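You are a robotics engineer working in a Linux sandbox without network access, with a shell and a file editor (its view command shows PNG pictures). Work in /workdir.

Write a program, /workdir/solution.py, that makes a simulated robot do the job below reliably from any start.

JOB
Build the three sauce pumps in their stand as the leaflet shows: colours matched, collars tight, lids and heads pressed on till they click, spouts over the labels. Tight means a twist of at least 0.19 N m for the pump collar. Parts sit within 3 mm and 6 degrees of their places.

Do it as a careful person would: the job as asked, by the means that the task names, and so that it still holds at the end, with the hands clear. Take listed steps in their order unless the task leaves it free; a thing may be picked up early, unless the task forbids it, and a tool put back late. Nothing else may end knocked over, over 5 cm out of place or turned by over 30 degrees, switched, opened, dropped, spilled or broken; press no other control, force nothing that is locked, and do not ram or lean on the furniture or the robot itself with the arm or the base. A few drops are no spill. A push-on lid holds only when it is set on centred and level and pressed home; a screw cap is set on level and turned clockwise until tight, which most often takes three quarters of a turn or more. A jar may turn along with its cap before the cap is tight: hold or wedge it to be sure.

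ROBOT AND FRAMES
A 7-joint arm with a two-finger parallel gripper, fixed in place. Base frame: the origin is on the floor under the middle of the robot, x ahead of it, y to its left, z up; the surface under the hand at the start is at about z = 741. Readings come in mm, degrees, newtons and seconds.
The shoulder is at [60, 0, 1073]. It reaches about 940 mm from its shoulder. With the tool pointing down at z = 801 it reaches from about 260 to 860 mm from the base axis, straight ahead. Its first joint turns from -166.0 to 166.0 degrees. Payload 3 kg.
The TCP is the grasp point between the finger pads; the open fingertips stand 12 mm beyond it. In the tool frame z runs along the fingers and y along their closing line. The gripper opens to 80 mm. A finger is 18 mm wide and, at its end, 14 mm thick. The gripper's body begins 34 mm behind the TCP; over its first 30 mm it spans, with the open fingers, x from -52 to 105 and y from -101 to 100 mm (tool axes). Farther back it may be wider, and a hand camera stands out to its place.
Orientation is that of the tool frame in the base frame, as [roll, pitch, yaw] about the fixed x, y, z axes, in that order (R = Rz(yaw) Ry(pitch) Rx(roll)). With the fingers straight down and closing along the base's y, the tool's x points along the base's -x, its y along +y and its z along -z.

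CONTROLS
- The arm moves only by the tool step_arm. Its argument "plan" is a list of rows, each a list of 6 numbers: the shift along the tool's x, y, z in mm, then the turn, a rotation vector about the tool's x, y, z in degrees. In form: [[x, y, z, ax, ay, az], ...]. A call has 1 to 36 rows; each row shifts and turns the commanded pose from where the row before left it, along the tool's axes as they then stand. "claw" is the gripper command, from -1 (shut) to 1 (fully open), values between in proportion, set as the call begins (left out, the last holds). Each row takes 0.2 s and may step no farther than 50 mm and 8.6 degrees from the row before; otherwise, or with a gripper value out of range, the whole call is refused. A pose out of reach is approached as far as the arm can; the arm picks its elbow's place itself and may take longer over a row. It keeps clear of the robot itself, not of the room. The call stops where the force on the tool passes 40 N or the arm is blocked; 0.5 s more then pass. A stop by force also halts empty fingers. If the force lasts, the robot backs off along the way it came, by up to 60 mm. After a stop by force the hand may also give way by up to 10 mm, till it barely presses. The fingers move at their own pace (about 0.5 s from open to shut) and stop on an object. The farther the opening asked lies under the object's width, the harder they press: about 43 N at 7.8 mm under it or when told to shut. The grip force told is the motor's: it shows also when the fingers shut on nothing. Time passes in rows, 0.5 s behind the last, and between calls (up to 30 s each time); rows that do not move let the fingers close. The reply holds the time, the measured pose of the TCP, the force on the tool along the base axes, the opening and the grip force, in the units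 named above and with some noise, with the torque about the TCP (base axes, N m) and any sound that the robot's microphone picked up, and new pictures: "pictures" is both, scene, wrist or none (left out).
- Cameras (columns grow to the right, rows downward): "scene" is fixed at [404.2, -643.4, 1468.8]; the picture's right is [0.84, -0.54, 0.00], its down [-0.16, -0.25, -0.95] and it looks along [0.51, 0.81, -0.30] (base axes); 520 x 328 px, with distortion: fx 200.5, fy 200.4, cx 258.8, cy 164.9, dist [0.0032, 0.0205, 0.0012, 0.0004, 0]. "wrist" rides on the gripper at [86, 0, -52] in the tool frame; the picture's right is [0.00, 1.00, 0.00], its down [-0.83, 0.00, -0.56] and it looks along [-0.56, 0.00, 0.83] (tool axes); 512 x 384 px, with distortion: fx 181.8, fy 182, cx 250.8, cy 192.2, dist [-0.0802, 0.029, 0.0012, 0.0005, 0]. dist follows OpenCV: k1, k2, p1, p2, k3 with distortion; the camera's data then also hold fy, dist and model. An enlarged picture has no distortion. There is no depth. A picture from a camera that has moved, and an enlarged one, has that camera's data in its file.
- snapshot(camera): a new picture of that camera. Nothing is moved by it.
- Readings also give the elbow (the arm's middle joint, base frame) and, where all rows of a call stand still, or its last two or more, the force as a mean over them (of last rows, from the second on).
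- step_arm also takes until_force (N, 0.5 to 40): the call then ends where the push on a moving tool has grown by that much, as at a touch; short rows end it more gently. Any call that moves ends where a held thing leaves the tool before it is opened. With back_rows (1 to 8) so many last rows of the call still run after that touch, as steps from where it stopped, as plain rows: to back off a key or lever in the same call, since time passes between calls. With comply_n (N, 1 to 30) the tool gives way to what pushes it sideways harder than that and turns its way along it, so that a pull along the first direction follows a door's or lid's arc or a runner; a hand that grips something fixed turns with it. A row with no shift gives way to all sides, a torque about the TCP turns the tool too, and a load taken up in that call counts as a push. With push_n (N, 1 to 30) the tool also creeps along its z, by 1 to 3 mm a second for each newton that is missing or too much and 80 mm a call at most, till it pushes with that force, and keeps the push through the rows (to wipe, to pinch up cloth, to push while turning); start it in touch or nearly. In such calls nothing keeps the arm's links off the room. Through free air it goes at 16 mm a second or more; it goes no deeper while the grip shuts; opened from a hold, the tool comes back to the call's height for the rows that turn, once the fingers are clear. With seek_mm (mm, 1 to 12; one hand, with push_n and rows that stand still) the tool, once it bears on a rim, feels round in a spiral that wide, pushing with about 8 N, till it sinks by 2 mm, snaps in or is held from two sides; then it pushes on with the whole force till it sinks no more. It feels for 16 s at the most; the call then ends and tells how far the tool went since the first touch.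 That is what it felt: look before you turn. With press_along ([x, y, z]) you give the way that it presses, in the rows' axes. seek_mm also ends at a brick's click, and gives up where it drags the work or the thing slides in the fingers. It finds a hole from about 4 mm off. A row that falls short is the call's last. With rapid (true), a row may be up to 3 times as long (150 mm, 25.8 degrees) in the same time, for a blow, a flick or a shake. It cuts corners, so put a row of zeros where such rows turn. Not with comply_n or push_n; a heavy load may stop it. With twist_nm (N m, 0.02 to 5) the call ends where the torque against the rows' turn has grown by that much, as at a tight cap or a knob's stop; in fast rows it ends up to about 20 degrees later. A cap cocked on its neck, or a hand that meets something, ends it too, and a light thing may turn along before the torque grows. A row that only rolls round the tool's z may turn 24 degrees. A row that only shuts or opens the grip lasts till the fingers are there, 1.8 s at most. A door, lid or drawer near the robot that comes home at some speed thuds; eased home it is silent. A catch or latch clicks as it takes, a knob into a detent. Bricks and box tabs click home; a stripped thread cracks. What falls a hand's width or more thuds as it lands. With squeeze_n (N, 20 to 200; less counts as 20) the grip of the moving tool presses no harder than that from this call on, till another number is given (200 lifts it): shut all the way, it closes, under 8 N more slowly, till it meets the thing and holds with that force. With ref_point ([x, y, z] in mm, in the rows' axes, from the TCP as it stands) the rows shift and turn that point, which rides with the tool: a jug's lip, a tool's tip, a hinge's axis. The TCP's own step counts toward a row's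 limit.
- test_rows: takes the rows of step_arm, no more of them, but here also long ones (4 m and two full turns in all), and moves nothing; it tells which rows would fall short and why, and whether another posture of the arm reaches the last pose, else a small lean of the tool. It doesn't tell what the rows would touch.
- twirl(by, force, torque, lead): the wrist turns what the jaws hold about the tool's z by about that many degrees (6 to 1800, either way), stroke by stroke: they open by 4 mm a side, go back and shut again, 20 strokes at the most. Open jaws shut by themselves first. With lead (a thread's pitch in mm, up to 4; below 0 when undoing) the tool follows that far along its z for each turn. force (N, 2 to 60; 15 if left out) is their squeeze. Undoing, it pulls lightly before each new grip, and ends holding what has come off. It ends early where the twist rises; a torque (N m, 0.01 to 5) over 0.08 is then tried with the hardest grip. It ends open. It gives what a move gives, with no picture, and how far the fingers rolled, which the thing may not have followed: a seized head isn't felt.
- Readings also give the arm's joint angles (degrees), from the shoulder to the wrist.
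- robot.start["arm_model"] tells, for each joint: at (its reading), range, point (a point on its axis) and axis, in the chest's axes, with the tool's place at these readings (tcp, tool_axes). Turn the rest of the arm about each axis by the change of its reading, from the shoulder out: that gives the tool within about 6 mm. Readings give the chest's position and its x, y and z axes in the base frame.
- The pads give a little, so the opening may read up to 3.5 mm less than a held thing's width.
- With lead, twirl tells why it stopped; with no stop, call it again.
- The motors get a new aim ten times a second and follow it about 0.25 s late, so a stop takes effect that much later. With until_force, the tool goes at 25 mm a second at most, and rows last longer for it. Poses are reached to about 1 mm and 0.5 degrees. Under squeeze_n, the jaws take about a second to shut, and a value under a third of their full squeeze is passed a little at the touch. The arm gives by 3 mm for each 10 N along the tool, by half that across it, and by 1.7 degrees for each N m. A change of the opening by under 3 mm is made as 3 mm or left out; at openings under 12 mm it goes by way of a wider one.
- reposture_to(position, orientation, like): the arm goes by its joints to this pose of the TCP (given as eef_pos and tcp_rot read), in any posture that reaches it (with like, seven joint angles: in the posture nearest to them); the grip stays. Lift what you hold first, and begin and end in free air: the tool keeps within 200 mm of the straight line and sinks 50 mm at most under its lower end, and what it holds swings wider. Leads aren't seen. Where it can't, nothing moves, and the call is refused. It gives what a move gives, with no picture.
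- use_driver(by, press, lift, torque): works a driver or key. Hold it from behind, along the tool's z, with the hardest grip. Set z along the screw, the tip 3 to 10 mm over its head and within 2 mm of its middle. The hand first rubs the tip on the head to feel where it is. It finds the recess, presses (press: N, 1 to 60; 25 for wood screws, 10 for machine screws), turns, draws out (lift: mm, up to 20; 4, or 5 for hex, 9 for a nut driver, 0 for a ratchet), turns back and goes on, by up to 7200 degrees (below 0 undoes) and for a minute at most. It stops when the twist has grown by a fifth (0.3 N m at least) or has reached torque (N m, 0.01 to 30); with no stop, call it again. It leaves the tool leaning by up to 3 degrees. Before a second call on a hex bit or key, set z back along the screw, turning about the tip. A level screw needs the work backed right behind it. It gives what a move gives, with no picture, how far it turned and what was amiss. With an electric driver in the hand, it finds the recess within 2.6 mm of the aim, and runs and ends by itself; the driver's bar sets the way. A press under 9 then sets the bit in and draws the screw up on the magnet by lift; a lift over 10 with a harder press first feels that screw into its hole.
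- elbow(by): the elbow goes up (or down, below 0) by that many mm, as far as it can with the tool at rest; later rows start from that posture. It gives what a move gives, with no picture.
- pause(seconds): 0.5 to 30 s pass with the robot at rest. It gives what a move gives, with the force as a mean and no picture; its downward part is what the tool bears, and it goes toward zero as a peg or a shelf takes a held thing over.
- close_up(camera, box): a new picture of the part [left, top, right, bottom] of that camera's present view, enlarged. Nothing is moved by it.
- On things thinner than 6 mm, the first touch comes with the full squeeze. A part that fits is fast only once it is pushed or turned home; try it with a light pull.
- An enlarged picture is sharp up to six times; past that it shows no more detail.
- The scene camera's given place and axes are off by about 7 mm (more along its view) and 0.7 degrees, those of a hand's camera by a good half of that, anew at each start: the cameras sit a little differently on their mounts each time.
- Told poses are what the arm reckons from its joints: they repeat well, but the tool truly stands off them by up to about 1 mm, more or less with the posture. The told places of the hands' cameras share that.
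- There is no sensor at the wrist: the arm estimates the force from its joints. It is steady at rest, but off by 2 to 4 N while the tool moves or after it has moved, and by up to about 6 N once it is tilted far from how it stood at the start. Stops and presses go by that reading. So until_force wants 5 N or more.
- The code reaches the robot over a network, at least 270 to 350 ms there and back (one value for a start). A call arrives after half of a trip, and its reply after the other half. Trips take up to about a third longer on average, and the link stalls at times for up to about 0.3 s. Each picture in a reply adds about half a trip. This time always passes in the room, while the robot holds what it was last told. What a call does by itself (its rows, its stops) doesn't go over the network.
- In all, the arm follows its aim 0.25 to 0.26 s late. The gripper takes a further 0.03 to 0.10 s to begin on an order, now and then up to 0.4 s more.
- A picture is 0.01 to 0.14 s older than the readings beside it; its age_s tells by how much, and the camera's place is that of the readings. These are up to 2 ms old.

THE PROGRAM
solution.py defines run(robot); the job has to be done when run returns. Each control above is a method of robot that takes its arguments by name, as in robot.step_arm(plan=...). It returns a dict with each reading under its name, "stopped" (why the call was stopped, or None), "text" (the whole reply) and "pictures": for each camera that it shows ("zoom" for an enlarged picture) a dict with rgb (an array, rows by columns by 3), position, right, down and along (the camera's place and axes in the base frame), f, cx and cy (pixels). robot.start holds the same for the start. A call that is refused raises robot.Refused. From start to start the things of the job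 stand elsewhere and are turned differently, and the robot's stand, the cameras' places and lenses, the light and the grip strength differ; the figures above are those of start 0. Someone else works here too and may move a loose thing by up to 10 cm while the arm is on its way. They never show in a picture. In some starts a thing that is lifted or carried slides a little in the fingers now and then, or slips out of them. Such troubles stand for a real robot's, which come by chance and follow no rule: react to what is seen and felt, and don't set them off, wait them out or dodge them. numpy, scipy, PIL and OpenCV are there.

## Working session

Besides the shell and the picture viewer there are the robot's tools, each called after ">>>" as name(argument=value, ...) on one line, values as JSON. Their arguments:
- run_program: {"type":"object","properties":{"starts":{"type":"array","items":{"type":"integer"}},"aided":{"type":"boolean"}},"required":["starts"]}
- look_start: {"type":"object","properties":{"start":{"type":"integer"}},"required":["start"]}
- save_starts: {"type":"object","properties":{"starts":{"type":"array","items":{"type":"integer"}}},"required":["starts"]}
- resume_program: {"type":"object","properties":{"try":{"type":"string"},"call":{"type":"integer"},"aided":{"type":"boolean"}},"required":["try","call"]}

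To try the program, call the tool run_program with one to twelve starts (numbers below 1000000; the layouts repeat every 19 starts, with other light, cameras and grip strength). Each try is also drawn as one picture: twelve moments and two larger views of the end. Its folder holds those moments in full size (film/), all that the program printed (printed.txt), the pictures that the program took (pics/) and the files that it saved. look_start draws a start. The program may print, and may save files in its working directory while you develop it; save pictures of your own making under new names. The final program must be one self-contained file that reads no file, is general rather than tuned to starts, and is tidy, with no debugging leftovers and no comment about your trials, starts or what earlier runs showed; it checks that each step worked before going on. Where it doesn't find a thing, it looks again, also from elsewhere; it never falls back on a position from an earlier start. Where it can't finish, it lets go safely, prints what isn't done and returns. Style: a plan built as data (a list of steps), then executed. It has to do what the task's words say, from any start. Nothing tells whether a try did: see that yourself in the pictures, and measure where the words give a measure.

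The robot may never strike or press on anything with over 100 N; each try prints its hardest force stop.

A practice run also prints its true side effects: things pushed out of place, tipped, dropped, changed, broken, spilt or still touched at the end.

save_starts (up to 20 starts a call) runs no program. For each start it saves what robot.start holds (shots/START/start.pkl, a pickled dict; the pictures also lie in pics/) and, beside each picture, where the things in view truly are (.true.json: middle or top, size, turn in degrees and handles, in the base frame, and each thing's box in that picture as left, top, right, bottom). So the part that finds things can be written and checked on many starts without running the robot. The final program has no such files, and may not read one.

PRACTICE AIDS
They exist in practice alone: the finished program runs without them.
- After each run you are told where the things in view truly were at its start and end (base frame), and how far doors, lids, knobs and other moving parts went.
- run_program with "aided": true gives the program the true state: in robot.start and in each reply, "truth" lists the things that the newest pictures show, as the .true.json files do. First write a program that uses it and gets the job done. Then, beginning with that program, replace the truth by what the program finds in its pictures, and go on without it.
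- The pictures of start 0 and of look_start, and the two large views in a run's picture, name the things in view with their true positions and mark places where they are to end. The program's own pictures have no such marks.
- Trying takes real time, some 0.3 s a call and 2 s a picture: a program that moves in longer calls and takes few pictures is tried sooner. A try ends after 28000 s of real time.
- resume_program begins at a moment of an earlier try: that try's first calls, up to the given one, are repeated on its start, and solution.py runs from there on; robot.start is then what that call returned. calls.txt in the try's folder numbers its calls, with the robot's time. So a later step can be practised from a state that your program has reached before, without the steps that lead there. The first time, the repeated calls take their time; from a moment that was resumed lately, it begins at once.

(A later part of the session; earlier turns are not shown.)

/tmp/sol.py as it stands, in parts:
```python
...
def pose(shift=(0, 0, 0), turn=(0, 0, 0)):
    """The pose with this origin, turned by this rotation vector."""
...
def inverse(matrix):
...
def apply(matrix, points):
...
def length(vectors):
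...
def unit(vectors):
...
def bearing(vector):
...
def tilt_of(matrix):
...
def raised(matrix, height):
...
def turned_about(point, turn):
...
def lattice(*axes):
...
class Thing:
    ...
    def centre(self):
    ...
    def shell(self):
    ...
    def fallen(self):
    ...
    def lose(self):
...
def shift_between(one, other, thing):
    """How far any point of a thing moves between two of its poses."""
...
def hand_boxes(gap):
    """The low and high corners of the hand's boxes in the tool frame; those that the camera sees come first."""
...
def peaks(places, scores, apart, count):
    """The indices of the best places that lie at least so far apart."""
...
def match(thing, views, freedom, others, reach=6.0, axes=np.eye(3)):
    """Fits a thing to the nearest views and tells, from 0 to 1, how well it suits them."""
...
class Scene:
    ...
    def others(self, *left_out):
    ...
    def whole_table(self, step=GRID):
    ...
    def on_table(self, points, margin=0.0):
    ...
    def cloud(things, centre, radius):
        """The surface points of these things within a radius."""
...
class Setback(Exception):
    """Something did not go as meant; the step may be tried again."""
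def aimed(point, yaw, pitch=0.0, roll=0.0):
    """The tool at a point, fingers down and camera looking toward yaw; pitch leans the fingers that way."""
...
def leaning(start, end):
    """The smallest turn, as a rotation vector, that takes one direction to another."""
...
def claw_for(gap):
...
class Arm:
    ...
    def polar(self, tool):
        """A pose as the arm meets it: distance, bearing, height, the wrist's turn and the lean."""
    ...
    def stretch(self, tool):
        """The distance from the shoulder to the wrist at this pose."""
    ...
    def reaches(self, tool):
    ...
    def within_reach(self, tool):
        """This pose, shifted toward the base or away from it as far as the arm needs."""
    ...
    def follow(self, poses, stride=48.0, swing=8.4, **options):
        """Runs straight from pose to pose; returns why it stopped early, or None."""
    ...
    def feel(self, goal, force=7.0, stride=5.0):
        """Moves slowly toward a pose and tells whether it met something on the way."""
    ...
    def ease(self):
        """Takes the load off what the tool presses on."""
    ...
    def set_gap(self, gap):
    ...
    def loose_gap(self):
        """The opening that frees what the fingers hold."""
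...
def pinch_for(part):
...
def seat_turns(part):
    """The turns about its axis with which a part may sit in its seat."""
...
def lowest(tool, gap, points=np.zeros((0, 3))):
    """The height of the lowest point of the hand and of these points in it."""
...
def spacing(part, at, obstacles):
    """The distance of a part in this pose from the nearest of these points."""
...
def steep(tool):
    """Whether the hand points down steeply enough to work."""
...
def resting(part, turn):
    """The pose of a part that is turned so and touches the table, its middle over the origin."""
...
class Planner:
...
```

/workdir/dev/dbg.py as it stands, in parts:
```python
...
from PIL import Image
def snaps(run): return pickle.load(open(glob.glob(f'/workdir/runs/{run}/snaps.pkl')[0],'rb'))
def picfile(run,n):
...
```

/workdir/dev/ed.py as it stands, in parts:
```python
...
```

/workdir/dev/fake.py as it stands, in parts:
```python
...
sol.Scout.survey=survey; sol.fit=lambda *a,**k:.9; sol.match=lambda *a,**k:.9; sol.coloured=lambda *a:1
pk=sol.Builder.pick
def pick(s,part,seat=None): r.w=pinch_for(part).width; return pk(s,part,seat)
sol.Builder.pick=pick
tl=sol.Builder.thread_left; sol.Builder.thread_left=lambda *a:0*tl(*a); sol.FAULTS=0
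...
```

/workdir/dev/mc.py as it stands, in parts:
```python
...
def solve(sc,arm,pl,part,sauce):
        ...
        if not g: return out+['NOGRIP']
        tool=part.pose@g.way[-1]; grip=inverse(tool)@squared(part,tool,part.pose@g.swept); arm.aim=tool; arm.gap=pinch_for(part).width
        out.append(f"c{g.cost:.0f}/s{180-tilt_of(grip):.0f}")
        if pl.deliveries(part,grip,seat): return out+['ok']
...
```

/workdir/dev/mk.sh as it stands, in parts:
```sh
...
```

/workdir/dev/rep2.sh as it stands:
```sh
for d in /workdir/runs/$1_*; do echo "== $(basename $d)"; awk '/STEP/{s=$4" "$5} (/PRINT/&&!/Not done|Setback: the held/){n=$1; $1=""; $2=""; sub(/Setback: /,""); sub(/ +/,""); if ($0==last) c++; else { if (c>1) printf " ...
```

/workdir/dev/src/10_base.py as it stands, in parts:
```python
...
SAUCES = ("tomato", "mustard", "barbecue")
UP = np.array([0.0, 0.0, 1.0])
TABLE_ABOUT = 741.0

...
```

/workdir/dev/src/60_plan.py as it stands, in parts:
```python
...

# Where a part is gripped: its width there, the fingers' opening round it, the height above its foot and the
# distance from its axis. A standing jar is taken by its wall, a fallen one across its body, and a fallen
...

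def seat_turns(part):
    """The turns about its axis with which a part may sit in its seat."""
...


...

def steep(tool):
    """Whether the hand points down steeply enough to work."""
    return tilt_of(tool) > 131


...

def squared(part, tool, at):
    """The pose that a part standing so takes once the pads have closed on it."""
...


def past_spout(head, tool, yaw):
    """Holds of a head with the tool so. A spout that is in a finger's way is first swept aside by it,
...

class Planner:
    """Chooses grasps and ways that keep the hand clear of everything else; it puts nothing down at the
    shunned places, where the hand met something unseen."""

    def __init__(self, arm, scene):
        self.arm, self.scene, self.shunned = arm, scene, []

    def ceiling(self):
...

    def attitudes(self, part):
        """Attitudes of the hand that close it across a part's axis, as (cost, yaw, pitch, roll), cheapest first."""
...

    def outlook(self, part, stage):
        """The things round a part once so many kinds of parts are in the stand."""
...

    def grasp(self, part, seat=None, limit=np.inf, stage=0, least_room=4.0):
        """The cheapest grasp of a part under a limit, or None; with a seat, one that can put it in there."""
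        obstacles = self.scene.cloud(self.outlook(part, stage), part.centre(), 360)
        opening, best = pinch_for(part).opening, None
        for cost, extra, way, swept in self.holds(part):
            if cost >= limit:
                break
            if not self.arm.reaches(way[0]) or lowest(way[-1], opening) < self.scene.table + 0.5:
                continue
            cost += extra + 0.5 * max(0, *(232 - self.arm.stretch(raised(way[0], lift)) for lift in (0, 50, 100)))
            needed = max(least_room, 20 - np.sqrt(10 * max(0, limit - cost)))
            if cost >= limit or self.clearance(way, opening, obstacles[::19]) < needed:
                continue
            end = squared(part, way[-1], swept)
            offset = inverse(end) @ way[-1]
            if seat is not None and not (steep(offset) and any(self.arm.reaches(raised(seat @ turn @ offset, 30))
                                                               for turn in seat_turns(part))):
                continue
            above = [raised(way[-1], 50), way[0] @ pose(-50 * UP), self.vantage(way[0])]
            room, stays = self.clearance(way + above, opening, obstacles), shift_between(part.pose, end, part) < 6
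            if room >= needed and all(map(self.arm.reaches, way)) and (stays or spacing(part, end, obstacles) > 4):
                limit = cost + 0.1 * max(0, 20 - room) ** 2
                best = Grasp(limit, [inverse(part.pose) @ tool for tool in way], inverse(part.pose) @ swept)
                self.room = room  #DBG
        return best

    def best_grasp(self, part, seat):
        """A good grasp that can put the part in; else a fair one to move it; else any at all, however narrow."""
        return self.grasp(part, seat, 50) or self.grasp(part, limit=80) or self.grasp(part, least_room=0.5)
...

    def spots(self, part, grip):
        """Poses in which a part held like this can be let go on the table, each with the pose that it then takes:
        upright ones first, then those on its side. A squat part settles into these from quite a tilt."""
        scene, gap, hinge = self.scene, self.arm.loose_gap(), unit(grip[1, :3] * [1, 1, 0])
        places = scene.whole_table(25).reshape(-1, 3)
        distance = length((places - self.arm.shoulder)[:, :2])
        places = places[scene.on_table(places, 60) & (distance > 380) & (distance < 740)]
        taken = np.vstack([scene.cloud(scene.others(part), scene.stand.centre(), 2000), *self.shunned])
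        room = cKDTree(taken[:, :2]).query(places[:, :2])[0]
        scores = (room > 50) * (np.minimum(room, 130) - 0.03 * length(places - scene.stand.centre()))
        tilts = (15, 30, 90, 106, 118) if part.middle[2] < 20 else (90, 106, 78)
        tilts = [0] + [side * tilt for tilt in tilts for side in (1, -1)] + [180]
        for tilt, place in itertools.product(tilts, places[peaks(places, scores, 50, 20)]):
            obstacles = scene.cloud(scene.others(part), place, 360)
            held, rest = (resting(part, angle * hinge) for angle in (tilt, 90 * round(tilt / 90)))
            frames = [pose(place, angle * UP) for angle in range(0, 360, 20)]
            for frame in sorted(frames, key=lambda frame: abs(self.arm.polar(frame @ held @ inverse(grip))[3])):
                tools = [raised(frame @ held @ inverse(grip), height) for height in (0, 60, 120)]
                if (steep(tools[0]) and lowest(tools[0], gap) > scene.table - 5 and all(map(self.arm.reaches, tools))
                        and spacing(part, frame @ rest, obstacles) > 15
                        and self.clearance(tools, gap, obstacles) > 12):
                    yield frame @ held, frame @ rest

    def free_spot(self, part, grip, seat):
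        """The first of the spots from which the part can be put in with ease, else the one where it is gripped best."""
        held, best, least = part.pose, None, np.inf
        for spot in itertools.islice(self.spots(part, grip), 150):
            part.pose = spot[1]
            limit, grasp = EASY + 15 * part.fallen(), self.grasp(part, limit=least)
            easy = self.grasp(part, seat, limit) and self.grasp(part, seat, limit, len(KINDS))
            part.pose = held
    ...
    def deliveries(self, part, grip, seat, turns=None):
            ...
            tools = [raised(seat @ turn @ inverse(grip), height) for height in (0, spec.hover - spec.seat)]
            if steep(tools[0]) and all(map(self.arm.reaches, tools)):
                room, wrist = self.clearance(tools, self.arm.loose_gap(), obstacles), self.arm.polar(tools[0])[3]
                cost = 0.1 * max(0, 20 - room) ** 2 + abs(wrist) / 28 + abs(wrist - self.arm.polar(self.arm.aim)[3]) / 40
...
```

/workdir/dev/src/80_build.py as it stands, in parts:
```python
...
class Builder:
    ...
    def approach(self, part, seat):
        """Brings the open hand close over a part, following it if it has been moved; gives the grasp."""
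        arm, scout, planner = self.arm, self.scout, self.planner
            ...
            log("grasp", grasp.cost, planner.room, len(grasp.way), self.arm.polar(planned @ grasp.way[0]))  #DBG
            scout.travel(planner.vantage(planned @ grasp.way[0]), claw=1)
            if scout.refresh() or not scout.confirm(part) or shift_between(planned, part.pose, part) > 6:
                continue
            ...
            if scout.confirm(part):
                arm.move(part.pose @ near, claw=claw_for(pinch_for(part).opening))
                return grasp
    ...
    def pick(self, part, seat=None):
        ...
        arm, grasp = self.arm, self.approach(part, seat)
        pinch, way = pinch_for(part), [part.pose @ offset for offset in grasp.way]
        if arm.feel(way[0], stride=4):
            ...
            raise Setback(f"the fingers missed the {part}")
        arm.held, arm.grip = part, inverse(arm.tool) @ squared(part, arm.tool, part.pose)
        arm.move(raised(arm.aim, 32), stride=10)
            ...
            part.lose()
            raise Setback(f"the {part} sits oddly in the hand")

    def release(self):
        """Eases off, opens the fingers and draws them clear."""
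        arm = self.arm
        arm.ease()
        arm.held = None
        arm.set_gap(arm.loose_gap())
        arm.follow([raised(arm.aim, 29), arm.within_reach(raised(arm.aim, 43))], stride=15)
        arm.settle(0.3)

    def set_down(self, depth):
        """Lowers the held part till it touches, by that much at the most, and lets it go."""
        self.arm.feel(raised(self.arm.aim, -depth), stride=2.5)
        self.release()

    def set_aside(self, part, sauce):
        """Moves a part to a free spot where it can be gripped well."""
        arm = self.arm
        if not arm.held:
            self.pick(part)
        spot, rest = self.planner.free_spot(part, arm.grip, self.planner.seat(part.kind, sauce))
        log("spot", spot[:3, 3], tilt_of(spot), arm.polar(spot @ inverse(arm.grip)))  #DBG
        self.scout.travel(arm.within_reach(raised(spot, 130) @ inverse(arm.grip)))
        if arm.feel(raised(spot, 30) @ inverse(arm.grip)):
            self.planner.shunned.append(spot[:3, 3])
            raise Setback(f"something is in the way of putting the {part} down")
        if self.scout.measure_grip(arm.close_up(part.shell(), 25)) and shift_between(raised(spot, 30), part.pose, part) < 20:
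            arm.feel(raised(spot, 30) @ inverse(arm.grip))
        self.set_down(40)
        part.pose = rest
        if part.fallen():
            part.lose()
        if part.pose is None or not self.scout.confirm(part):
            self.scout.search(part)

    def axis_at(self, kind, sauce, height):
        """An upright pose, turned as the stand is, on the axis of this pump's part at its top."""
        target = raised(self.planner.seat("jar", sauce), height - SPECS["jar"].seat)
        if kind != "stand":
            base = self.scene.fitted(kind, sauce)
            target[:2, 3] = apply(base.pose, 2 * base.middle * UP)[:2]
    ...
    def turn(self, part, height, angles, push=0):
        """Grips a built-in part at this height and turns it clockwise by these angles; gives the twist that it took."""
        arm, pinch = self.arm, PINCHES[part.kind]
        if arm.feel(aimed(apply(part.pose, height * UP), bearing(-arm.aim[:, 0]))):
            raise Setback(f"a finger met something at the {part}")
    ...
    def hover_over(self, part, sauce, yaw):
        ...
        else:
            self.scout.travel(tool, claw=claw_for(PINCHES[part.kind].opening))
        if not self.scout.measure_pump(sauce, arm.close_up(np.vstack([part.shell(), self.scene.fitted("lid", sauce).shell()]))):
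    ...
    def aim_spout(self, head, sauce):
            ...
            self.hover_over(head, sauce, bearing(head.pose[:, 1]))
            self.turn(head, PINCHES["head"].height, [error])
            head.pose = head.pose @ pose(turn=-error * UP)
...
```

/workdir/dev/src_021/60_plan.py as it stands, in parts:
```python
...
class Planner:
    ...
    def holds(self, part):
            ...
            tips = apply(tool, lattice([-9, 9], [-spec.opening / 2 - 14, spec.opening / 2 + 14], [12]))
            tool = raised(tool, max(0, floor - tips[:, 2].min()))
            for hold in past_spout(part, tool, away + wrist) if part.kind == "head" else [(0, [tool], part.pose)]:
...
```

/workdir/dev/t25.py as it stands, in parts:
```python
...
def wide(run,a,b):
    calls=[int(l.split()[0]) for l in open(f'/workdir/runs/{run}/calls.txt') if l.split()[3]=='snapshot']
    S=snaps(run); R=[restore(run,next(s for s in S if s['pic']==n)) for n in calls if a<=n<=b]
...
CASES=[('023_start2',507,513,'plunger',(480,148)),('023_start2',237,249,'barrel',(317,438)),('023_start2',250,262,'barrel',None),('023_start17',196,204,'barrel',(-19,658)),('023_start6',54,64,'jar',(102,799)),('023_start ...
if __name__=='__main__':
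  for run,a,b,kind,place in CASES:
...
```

View /workdir/v/a.png

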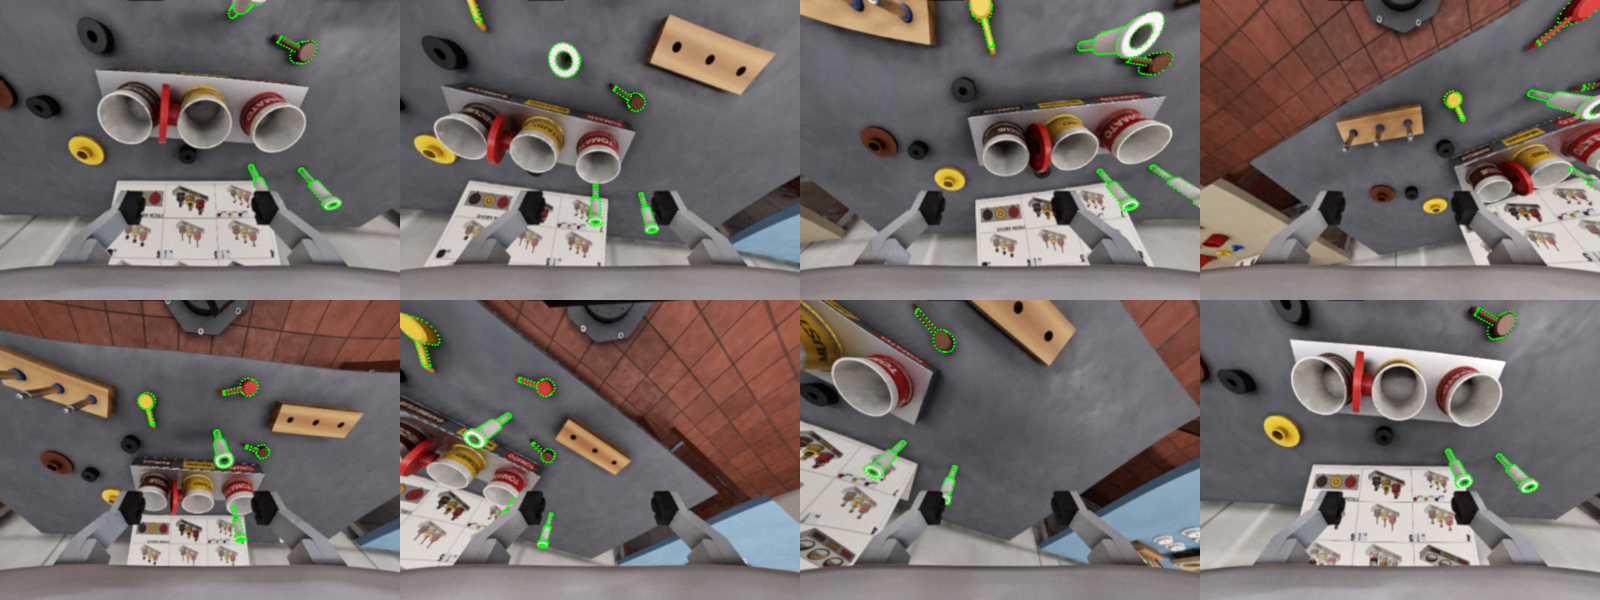

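```bash
cd /workdir/dev && cp -r src src_026 && cat > p.py <<'EOF'
from ed import *
between('# Where a part is gripped: its width there','def seat_turns','''# A place to grip a part, in its frame: the width there, the fingers' opening round it, the point between the pads,
# the axis along which they close, and whether it is the same all round the part.
Pinch = namedtuple("Pinch", "width opening point line round", defaults=[Y, True])

# A standing part is taken by the first of its pinches; the others serve where it has fallen or is hemmed in.
PINCHES = {
    "jar": [Pinch(4, 28, (0, 35, 82)), *(Pinch(75, 80, (0, 0, height)) for height in (87, 47, 8))],
    "lid": [Pinch(31, 48, (0, 0, 23.5)), Pinch(10, 28, (32, 0, 5), Z), Pinch(4, 28, (0, 39, 0))],
    "barrel": [Pinch(31, 48, (0, 0, 111)), Pinch(23, 40, (0, 0, 78)), Pinch(12, 28, (0, 0, 25))],
    "plunger": [Pinch(12, 28, (0, 0, 75)), Pinch(12, 28, (0, 0, 46)), Pinch(16, 32, (0, 0, 12))],
    "collar": [Pinch(41, 56, (0, 0, 21)), Pinch(25, 44, (12, 0, 12.5), Z)],
    "head": [Pinch(29, 44, (0, 0, 15)), Pinch(75, 80, (0, -22.8, 12), Y, False), Pinch(21, 44, (0, 0, 11), Z, False),
             Pinch(8, 28, (0, -48, 13), X, False), Pinch(8, 28, (0, -48, 13), Z, False)],
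}

# A grasp lists, in the part's frame, the tool's poses and the part's own pose after them, and then how the
# closing pads move the part. One that costs under EASY is upright and roomy.
Grasp = namedtuple("Grasp", "cost pinch way swept squaring")
EASY = 10.5


def high_enough(part, point):
    """Whether fingers that hold a part at this point stay clear of its seat."""
    return point[2] > PINCHES[part.kind][0].point[2] - 7


''')
sub('''UP = np.array([0.0, 0.0, 1.0])
''','''X, Y, Z = 0, 1, 2
UP = np.array([0.0, 0.0, 1.0])
''')
between('def squared(part, tool, at):','def past_spout','''def squared(tool, point, line):
    """How a part moves when the pads close on it at this point, across its faces that this line pierces."""
    closing = tool[:3, Y]
    return (pose(closing * ((tool[:3, 3] - point) @ closing))
            @ turned_about(point, leaning(line * np.sign(line @ closing), closing)))


def pinched_at(part, pinch, tool):
    """The points and lines, in the base frame, at which the tool, turned so, can take this pinch."""
    spins = [0]
    if pinch.round:
        spin = bearing(tool[:3, Y if pinch.line == Y else X] @ part.pose[:3, :3]) - 90
        spins = [spin, spin + 180] if any(pinch.point[:2]) else [spin]
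    for frame in (part.pose @ pose(turn=spin * UP) for spin in spins):
        yield apply(frame, pinch.point), frame[:3, pinch.line]


''')
sub('''    """Chooses grasps and ways that keep the hand clear of everything else; it puts nothing down at the
    shunned places, where the hand met something unseen."""

    def __init__(self, arm, scene):
        self.arm, self.scene, self.shunned = arm, scene, []
''','''    """Chooses grasps and ways that keep the hand clear of everything else. It avoids the poses of grasps that
    have failed, and the shunned places, where putting something down has failed."""

    def __init__(self, arm, scene):
        self.arm, self.scene, self.failed, self.shunned = arm, scene, [], []
''')
between('    def attitudes(self, part):','    def outlook','''    def attitudes(self, part, pinch):
        """Attitudes of the hand that suit a pinch, as rows of cost, yaw, pitch and roll. For a fallen part,
        those are cheaper from which it can be turned farther toward upright."""
        away, axis, line = bearing(part.centre() - self.arm.shoulder), part.pose[:3, Z], part.pose[:3, pinch.line]
        across, rank = pinch.round and pinch.line == Y, PINCHES[part.kind].index(pinch)
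        wrist, pitch, roll = lattice(range(-100, 191, 10), range(-60, 61, 6), range(-42, 43, 6)).T
        yaw = away + wrist + (part.fallen() or not across) * ((bearing(axis if across else line) - away + 5) % 10 - 5)
        hands = Rotation.from_euler("ZYX", np.c_[yaw, -pitch, roll], degrees=True).as_matrix()
        slant = np.abs(bearing((axis @ hands).T[[Z, X]]))
        skew = np.degrees(np.arccos(np.abs(hands[..., Y] @ (axis if across else line)).clip(0, 1)))
        skew, lean = 90 - skew if across else skew, np.abs(pitch) + np.abs(roll)
        by_wall = (part.kind, rank) == ("jar", 0)
        cost = np.abs(wrist) / 40 + 0.7 * skew * (not by_wall)
        if part.fallen():
            cost += 0.3 * lean + 0.6 * np.maximum(slant - 45, 0) + 2 * rank
            usable = skew < (4 if pinch.opening == 80 else 21)
        else:
            cost += lean + 5 * (lean > 0) + 40 * (rank > 0)
            usable = slant < 4 if by_wall else (skew < 12.5) & (slant < 43)
        return np.c_[cost, yaw, pitch, roll][usable].tolist()

    def fitted_round(self, part, pinch, tool):
        """The tool, which stands at a pinch, drawn back till it is clear of the table and of the part itself;
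        None if the pads would then miss the part."""
        tips, point = lattice([-9, 9], [-pinch.opening / 2 - 14, pinch.opening / 2 + 14], [12]), tool[:3, 3]
        if pinch is PINCHES[part.kind][0] and not part.fallen():
            floor = part.pose[2, 3] + {"lid": 11.5, "barrel": 99}.get(part.kind, 2)
            inward = unit((part.centre() - point) * [1, 1, 0])
            if part.kind == "jar" and tool[:3, Z] @ inward < -0.07:
                return None
            return raised(tool, max(0, floor - apply(tool, tips)[:, 2].min()))
        tool = raised(tool, max(0, self.scene.table + 1.5 - apply(tool, tips)[:, 2].min()))
        while np.abs(apply(inverse(tool), point)).max() < 9:
            if self.clearance([tool], pinch.opening, part.shell()) > 0.7:
                return tool
            tool = pose(1.5 * unit(UP - tool[:3, Z])) @ tool
        return None

    def holds(self, part, pinches):
        """Ways to take a part, cheapest first, each as its attitude's cost and a grasp in the base frame."""
        options = [(attitude, pinch) for pinch in pinches for attitude in self.attitudes(part, pinch)]
        for (cost, *angles), pinch in sorted(options):
            for point, line in pinched_at(part, pinch, aimed((0, 0, 0), *angles)):
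                tool = self.fitted_round(part, pinch, aimed(point, *angles))
                if tool is None:
                    continue
                ways = past_spout(part, tool, angles[0]) if pinch is PINCHES["head"][0] else [(0, [tool], part.pose)]
                for extra, way, swept in ways:
                    yield cost, Grasp(cost + extra, pinch, way, swept, squared(tool, point, line))

''')
between('    def grasp(self, part, seat=None','    def best_grasp','''    def grasp(self, part, seat=None, limit=np.inf, stage=0, least_room=4.0):
        """The cheapest grasp of a part under a limit, or None; with a seat, one that can put it in there."""
        obstacles, back, best = self.scene.cloud(self.outlook(part, stage), part.centre(), 360), inverse(part.pose), None
        pinches = [pinch for pinch in PINCHES[part.kind] if seat is None or pinch.round and high_enough(part, pinch.point)]
        for least, (cost, pinch, way, swept, squaring) in self.holds(part, pinches):
            if least >= limit:
                break
            if not self.arm.reaches(way[0]) or lowest(way[-1], pinch.opening) < self.scene.table + 0.5:
                continue
            cost += 0.5 * max(0, *(232 - self.arm.stretch(raised(way[0], lift)) for lift in (0, 50, 100)))
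            cost += 8 * sum(length((tool - way[0])[:3].T * [[60], [60], [60], [1]]).max() < 15 for tool in self.failed)
            needed = max(least_room, 20 - np.sqrt(10 * max(0, limit - cost)))
            if cost >= limit or self.clearance(way, pinch.opening, obstacles[::19]) < needed:
                continue
            end = squaring @ swept
            offset = inverse(end) @ way[-1]
            if seat is not None and not (steep(offset) and any(self.arm.reaches(raised(seat @ turn @ offset, 30))
                                                               for turn in seat_turns(part))):
                continue
            above = [raised(way[-1], 50), way[0] @ pose(-50 * UP), self.vantage(way[0])]
            room, stays = self.clearance(way + above, pinch.opening, obstacles), shift_between(part.pose, end, part) < 6
            if room >= needed and all(map(self.arm.reaches, way)) and (stays or spacing(part, end, obstacles) > 4):
                limit = cost + 0.1 * max(0, 20 - room) ** 2
                best = Grasp(limit, pinch, [back @ tool for tool in way], back @ swept, inverse(swept) @ end)
                self.room = room  #DBG
        return best

''')
sub('''def steep(tool):
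    """Whether the hand points down steeply enough to work."""
    return tilt_of(tool) > 131
''','''def steep(tool, lean=49):
    """Whether the hand points down steeply enough to work."""
    return tilt_of(tool) > 180 - lean
''')
between('    def spots(self, part, grip):','    def free_spot','''    def spots(self, part, grip):
        """Poses in which a part held like this can be let go on the table, each with the pose that it then takes:
        upright ones first, then those on its side. A squat part settles into these from quite a tilt, and
        a lid also from a little above the table."""
        scene, gap = self.scene, self.arm.loose_gap()
        hinge = unit(grip[Y if abs(grip[Y, Z]) < 0.7 else X, :3] * [1, 1, 0])
        places = scene.whole_table(25).reshape(-1, 3)
        distance = length((places - self.arm.shoulder)[:, :2])
        places = places[scene.on_table(places, 60) & (distance > 380) & (distance < 740)]
        taken = np.vstack([scene.cloud(scene.others(part), scene.stand.centre(), 2000), *self.shunned])
        room = cKDTree(taken[:, :2]).query(places[:, :2])[0]
        scores = (room > 50) * (np.minimum(room, 130) - 0.03 * length(places - scene.stand.centre()))
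        tilts, fall, lean = (15, 30, 90, 106, 118) if part.middle[2] < 20 else (90, 106, 78), 6, 49
        if part.kind == "lid":
            tilts, fall, lean = (25, 50, 62, 70), 45, 58
        tilts = [0] + [side * tilt for tilt in tilts for side in (1, -1)] + [180]
        for tilt, place in itertools.product(tilts, places[peaks(places, scores, 50, 20)]):
            obstacles = scene.cloud(scene.others(part), place, 360)
            held, rest = (resting(part, angle * hinge) for angle in (tilt, 90 * int(tilt / 75)))
            lift = max(0, 1 - lowest(held @ inverse(grip), gap))
            if lift > fall or not steep(held @ inverse(grip), lean):
                continue
            held, frames = raised(held, lift), [pose(place, angle * UP) for angle in range(0, 360, 20)]
            for frame in sorted(frames, key=lambda frame: abs(self.arm.polar(frame @ held @ inverse(grip))[3])):
                tools = [raised(frame @ held @ inverse(grip), height) for height in (0, 60, 120)]
                if (all(map(self.arm.reaches, tools)) and spacing(part, frame @ rest, obstacles) > 15
                        and self.clearance(tools, gap, obstacles) > 12):
                    yield frame @ held, frame @ rest

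''')
sub('''            if steep(tools[0]) and all(map(self.arm.reaches, tools)):
                room, wrist''','''            if high_enough(part, inverse(grip)[:, 3]) and steep(tools[0]) and all(map(self.arm.reaches, tools)):
                room, wrist''')
# builder
sub('''            scout.travel(planner.vantage(planned @ grasp.way[0]), claw=1)
''','''            planner.failed.append(planned @ grasp.way[0])
            scout.travel(planner.vantage(planned @ grasp.way[0]), claw=1)
''')
sub('''following it if it has been moved; gives the grasp."""''','''following it if it has been moved; gives the grasp,
        which counts as failed till the part is in the hand."""''')
sub('claw_for(pinch_for(part).opening)','claw_for(grasp.pinch.opening)')
sub('pinch, way = pinch_for(part), [','pinch, way = grasp.pinch, [')
sub('inverse(arm.tool) @ squared(part, arm.tool, part.pose)','inverse(arm.tool) @ part.pose @ grasp.squaring')
sub('''            raise Setback(f"the {part} sits oddly in the hand")
''','''            raise Setback(f"the {part} sits oddly in the hand")
        self.planner.failed.clear()
''')
sub('''        arm.ease()
        arm.held = None
        arm.set_gap(arm.loose_gap())
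        arm.follow([raised(arm.aim, 29), arm.within_reach(raised(arm.aim, 43))], stride=15)
''','''        arm.ease()
        back, arm.held = arm.aim @ pose(-35 * arm.held.fallen() * UP), None
        arm.set_gap(arm.loose_gap())
        arm.follow([back, raised(back, 29), arm.within_reach(raised(back, 43))], stride=15)
''')
between('    def set_down(self','    def axis_at','''    def set_down(self, depth):
        """Lowers the held part till it touches or the hand is close over the table, and lets it go."""
        arm = self.arm
        arm.feel(raised(arm.aim, -min(depth, lowest(arm.aim, arm.loose_gap()) - self.scene.table - 1)), stride=2.5)
        self.release()

    def set_aside(self, part, sauce):
        """Moves a part to a free spot where it can be gripped well."""
        arm, planner = self.arm, self.planner
        if not arm.held:
            self.pick(part)
        spot, rest = planner.free_spot(part, arm.grip, planner.seat(part.kind, sauce))
        log("spot", spot[:3, 3], tilt_of(spot), arm.polar(spot @ inverse(arm.grip)))  #DBG
        planner.shunned.append(spot[:3, 3])
        over = raised(spot, 30)
        self.scout.travel(arm.within_reach(raised(over, 100) @ inverse(arm.grip)))
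        if arm.feel(over @ inverse(arm.grip)):
            raise Setback(f"something is in the way of putting the {part} down")
        planner.shunned.pop()
        if self.scout.measure_grip(arm.close_up(part.shell(), 25)) and shift_between(over, part.pose, part) < 20:
            arm.feel(over @ inverse(arm.grip))
        dropped = part.fallen()
        self.set_down(40)
        part.pose = rest
        if dropped:
            part.lose()
        if dropped or not self.scout.confirm(part):
            self.scout.search(part)

''')
sub('arm, pinch = self.arm, PINCHES[part.kind]\n','arm, pinch = self.arm, PINCHES[part.kind][0]\n')
sub('claw_for(PINCHES[part.kind].opening)','claw_for(PINCHES[part.kind][0].opening)')
sub('PINCHES["head"].height','15')
EOF
python3 p.py; sh mk.sh
python3 - <<'EOF'
s=open('mc.py').read()
s=s.replace("grip=inverse(tool)@squared(part,tool,part.pose@g.swept); arm.aim=tool; arm.gap=pinch_for(part).width","grip=inverse(tool)@part.pose@g.swept@g.squaring; arm.aim=tool; arm.gap=g.pinch.width").replace('out.append(f"c{','out.append(f"p{PINCHES[part.kind].index(g.pinch)}c{')
open('mc.py','w').write(s)
s=open('fake.py').read()
s=s.replace("pk=sol.Builder.pick","pk=sol.Builder.approach").replace("def pick(s,part,seat=None): r.w=pinch_for(part).width; return pk(s,part,seat)","def pick(s,part,seat=None): g=pk(s,part,seat); r.w=g.pinch.width; return g").replace("sol.Builder.pick=pick","sol.Builder.approach=pick")
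open('fake.py','w').write(s)
EOF
time python3 fake.py 15; (python3 mc.py 19 head:90 head:0 lid:180 lid:90 > /tmp/m1.txt 2>&1 &) ; python3 mc.py 19 jar:90 plunger:90 barrel:90 collar:90; cat /tmp/m1.txt
```

```text
1949 solution.py
The three pumps are built.
1820 447
Still running in the background as job /tmp/bash_jobs.1000/a215dbbb8aee (pid 8848).
real	0m20.082s
user	0m19.005s
sys	0m0.371s
```

```bash
cd /workdir/dev && cat > cases.py <<'EOF'
# collects the dropped parts of the practice runs, with their true places
from t25 import *
import os,re
def collect():
    out=[]
    for d in sorted(glob.glob('/workdir/runs/02[346789]_*')+glob.glob('/workdir/runs/03*_*')):
        run=os.path.basename(d)
        if not os.path.exists(d+'/snaps.pkl'): continue
        S=snaps(run); calls=[int(l.split()[0]) for l in open(d+'/calls.txt') if l.split()[3]=='snapshot']; L=open(d+'/log.txt').read().split('\n')
        for i,l in enumerate(L):
            m=re.match(r'\s*(\d+) PRINT FAULT drop (.*?) \d+ \[(.*)\]',l)
            if not m: continue
            n,name,at_=int(m[1]),m[2],np.array(m[3].split(),float)
            end=next(int(x.split()[0]) for x in L[i+1:] if ' grasp ' in x or 'no room' in x or 'nowhere' in x or 'STEP' in x)
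            C=[c for c in calls if n<c<=end][:3]
            if len(C)<3: continue
            s=next(s for s in S if s['pic']==C[-1]); v,sc=restore(run,s); kind=name.split()[-1]
            T=[t for c in C for t in next(s for s in S if s['pic']==c).get('truth') or [] if t['name'].split()[-1]==kind and (name==kind or t['name'].split()[0]==name.split()[0])
               and all(length(o.centre()-t['centre'])>12 for o in sc.others() if o.kind==kind)]
            if T: out.append((run,C[0],C[-1],name,at_,np.array(T[-1]['centre']),T[-1]['tilt'],length(np.subtract(T[0]['centre'],T[-1]['centre']))))
    return out
if __name__=='__main__':
    C=collect(); pickle.dump(C,open('/workdir/data/cases.pkl','wb'))
    for c in C: print(c[0],c[1],c[3],c[5],c[6],round(c[7]),round(length((c[4]-c[5])[:2])),end=' | ')
EOF
python3 cases.py; cat /tmp/bash_jobs.1000/a215dbbb8aee/stdout /tmp/m1.txt
```

```text
023_start13 84 mustard jar [-114. 1597.   31.] 90 33 1009 | 023_start17 78 mustard jar [-56. 703. 775.] 90 0 153 | 023_start17 220 barrel [-43. 629. 764.] 68 0 49 | 023_start2 239 barrel [338. 370. 750.] 85 0 72 | 023_start6 56 tomato jar [175. 722. 787.] 90 0 106 | 024_start0 84 barbecue jar [258. 563. 779.] 90 0 83 | 024_start0 438 collar [341. 461. 762.] 90 0 37 | 024_start13 84 mustard jar [ 147. 1015.  771.] 90 0 375 | 024_start17 78 mustard jar [ 88. 783. 775.] 90 0 96 | 024_start2 238 barrel [379. 499. 750.] 85 0 86 | 024_start2 368 plunger [199. -96.  53.] 93 0 373 | 024_start6 75 mustard jar [219. 725. 787.] 90 0 105 | 026_start0 93 barbecue jar [191. 637. 779.] 90 0 92 | 026_start0 358 plunger [570. 286. 748.] 93 0 119 | 026_start11 94 mustard jar [427. 542. 895.] 0 0 3 | 026_start11 447 barrel [500. 564. 802.] 107 452 78 | 026_start11 520 plunger [503. 501. 785.] 56 0 50 | 026_start11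 752 collar [479. 389. 767.] 90 0 142 | 026_start14 58 tomato jar [412. 515. 785.] 0 0 1 | 026_start14 363 plunger [583. 269. 740.] 93 0 70 | 026_start15 64 barbecue jar [741. 491. 779.] 90 0 189 | 026_start15 491 plunger [510. 309. 748.] 93 0 72 | 026_start3 76 mustard jar [607. 359. 782.] 90 0 75 | 026_start5 65 tomato jar [277. 773. 779.] 90 0 204 | 026_start5 213 mustard lid [662. 490. 757.] 166 0 97 | 026_start5 445 plunger [583. 384. 859.] 0 0 2 | 026_start5 701 collar [104. 835. 762.] 90 614 399 | 026_start7 78 mustard jar [496. 408. 833.] 0 0 3 | 026_start7 365 tomato lid [562. 266. 797.] 3 0 6 | 026_start8 155 tomato lid [431. 459. 834.] 100 0 35 | 026_start8 432 plunger [393. 498. 868.] 1 0 1 | 1949 solution.py
The three pumps are built.
1820 447
```

```bash
sleep 240; cat /tmp/bash_jobs.1000/a215dbbb8aee/stdout /tmp/m1.txt; ps aux | grep mc.py | head -3; which py-spy
```

```text
1949 solution.py
The three pumps are built.
1820 447
agent     8914  0.0  0.0   4320  2616 ?        S    06:04   0:00 grep mc.pywhich: no py-spy in (/usr/local/sbin:/usr/local/bin:/usr/sbin:/usr/bin:/sbin:/bin)
```

```bash
kill -- -$(cat /tmp/bash_jobs.1000/a215dbbb8aee/pid); sleep 1; ps aux | grep "mc.py" | grep -v grep | wc -l; cd /workdir/dev && cat > pr.py <<'EOF'
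from mc import *
import cProfile,pstats,signal
kind,tilt=sys.argv[1].split(':'); rng=np.random.default_rng(1)
def go():
    for i in range(int(sys.argv[2])):
        sc,arm,pl,part,sauce=setup(i%19,kind,rng); t0=time.time()
        if place(sc,part,rng,float(tilt),(40,100)): print(i,solve(sc,arm,pl,part,sauce),round(time.time()-t0),flush=True)
def h(*a): raise TimeoutError
signal.signal(signal.SIGALRM,h); signal.alarm(100); p=cProfile.Profile()
try: p.runcall(go)
except TimeoutError: pass
import io; s=io.StringIO(); pstats.Stats(p,stream=s).sort_stats('cumtime').print_stats('sol.py',12); print('\n'.join(l[:110] for l in s.getvalue().split('\n') if 'sol.py' in l))
EOF
python3 pr.py jar:90 3
```

```text
0
   List reduced from 288 to 59 due to restriction <'sol.py'>
        1    0.000    0.000   99.941   99.941 /tmp/sol.py:1183(best_grasp)
        3    0.012    0.004   99.941   33.314 /tmp/sol.py:1156(grasp)
     3151    0.161    0.000   99.814    0.032 /tmp/sol.py:1137(holds)
    14272    0.958    0.000   97.557    0.007 /tmp/sol.py:1120(fitted_round)
    74016    4.663    0.000   88.479    0.001 /tmp/sol.py:1077(clearance)
    74016   21.977    0.000   77.332    0.001 /tmp/sol.py:290(box_distance)
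   154508    0.201    0.000   17.942    0.000 /tmp/sol.py:45(length)
   339046    3.162    0.000    3.217    0.000 /tmp/sol.py:37(apply)
   162305    0.150    0.000    2.663    0.000 /tmp/sol.py:33(inverse)
   176470    0.596    0.000    2.526    0.000 /tmp/sol.py:25(pose)
    14306    0.138    0.000    1.712    0.000 /tmp/sol.py:77(lattice)
    74056    0.037    0.000    1.399    0.000 /tmp/sol.py:248(shell)
```

```bash
cd /workdir/dev && cat > p.py <<'EOF'
from ed import *
sub('usable = skew < (4 if pinch.opening == 80 else 21)','usable = (skew < (4 if pinch.opening == 80 else 12.5)) & (roll % 12 == 0)')
sub('''        while np.abs(apply(inverse(tool), point)).max() < 9:
            if self.clearance([tool], pinch.opening, part.shell()) > 0.7:
                return tool
            tool = pose(1.5 * unit(UP - tool[:3, Z])) @ tool
''','''        while np.abs(apply(inverse(tool), point)).max() < 9:
            points = apply(inverse(tool), part.shell())
            if not any(((points > low - 0.7) & (points < high + 0.7)).all(1).any() for low, high in boxes):
                return tool
            tool = pose(1.5 * unit(UP - tool[:3, Z])) @ tool
''')
sub('''        tool = raised(tool, max(0, self.scene.table + 1.5 - apply(tool, tips)[:, 2].min()))
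''','''        tool, boxes = raised(tool, max(0, self.scene.table + 1.5 - tip)), hand_boxes(pinch.opening)
''')
sub('''        tips, point = lattice([-9, 9], [-pinch.opening / 2 - 14, pinch.opening / 2 + 14], [12]), tool[:3, 3]
''','''        point, tip = tool[:3, 3], tool[2, 3] - np.abs(tool[2, :3]) @ [9, pinch.opening / 2 + 14, 12]
''')
sub('floor - apply(tool, tips)[:, 2].min()','floor - tip')
sub('''                tool = self.fitted_round(part, pinch, aimed(point, *angles))
                if tool is None:
''','''                tool = aimed(point, *angles)
                if not self.arm.reaches(raised(tool, 5)) or lowest(tool, pinch.opening) < self.scene.table - 12:
                    continue
                tool = self.fitted_round(part, pinch, tool)
                if tool is None:
''')
sub('''    def holds(self, part, pinches):
        """Ways to take a part, cheapest first, each as its attitude's cost and a grasp in the base frame."""
        options = [(attitude, pinch) for pinch in pinches for attitude in self.attitudes(part, pinch)]
''','''    def holds(self, part, direct):
        """Ways to take a part, cheapest first, each as its attitude's cost and a grasp in the base frame;
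        if direct, only those with which it may be put in."""
        pinches = [pinch for pinch in PINCHES[part.kind] if not direct or pinch.round and high_enough(part, pinch.point)]
        options = [(attitude, pinch) for pinch in pinches for attitude in self.attitudes(part, pinch, direct)]
''')
sub('def attitudes(self, part, pinch):','def attitudes(self, part, pinch, direct):')
sub('[usable].tolist()','[usable & (slant < (49 if direct else 181))].tolist()')
sub('''        pinches = [pinch for pinch in PINCHES[part.kind] if seat is None or pinch.round and high_enough(part, pinch.point)]
''','')
sub('self.holds(part, pinches):','self.holds(part, seat is not None):')
sub('''            if not self.arm.reaches(way[0]) or lowest(way[-1], pinch.opening) <''','''            if lowest(way[-1], pinch.opening) <''')
EOF
python3 p.py; sh mk.sh; (python3 pr.py head:90 19 > /tmp/m1.txt &); python3 pr.py jar:90 19; sleep 3; cat /tmp/m1.txt
```

```text
1954 solution.py
0 ['NOGRIP'] 1
1 ['p0c32/s49', 'ok'] 1
2 ['p1c67/s64', 'p0c22/s45', 'ok'] 4
3 ['p1c34/s90', 'p0c14/s48', 'ok'] 1
4 ['p0c30/s45', 'ok'] 0
5 ['p0c33/s40', 'ok'] 0
6 ['p3c36/s90', 'p0c15/s48', 'ok'] 1
7 ['p2c35/s84', 'p0c24/s45', 'ok'] 3
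8 ['p1c33/s90', 'p0c16/s42', 'ok'] 1
9 ['p1c56/s90', 'p0c16/s48', 'ok'] 3
10 ['NOGRIP'] 1
11 ['p1c24/s66', 'p0c19/s42', 'ok'] 1
12 ['p0c16/s42', 'ok'] 0
13 ['p2c35/s84', 'p0c18/s42', 'ok'] 2
15 ['p1c46/s84', 'p0c15/s48', 'ok'] 2
16 ['NOGRIP'] 1
17 ['p0c19/s48', 'ok'] 0
18 ['p1c27/s72', 'p0c16/s48', 'ok'] 1
   List reduced from 333 to 85 due to restriction <'sol.py'>
      105    0.040    0.000   19.253    0.183 /tmp/sol.py:1162(grasp)
     2480    0.157    0.000   17.741    0.007 /tmp/sol.py:1138(holds)
       28    0.000    0.000   14.156    0.506 /tmp/sol.py:1188(best_grasp)
     6059    0.272    0.000    7.205    0.001 /tmp/sol.py:1120(fitted_round)
       10    0.001    0.000    5.566    0.557 /tmp/sol.py:1241(free_spot)
   118420    1.915    0.000    4.276    0.000 /tmp/sol.py:1133(<genexpr>)
      294    3.744    0.013    3.904    0.013 /tmp/sol.py:1099(attitudes)
   326322    0.813    0.000    3.470    0.000 /tmp/sol.py:25(pose)
    37249    0.037    0.000    2.389    0.000 /tmp/sol.py:855(reaches)
    59115    0.346    0.000    2.282    0.000 /tmp/sol.py:776(aimed)
   210555    1.666    0.000    1.710    0.000 /tmp/sol.py:37(apply)
     2205    0.416    0.000    1.654    0.001 /tmp/sol.py:1077(clearance)
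```

```bash
cd /workdir/dev && sleep 60; cat /tmp/m1.txt
```

```text
0 ['p4c11/s90', 'p2c5/s90', 'p2c5/s90', 'p2c16/s90', 'LOOP'] 73
```

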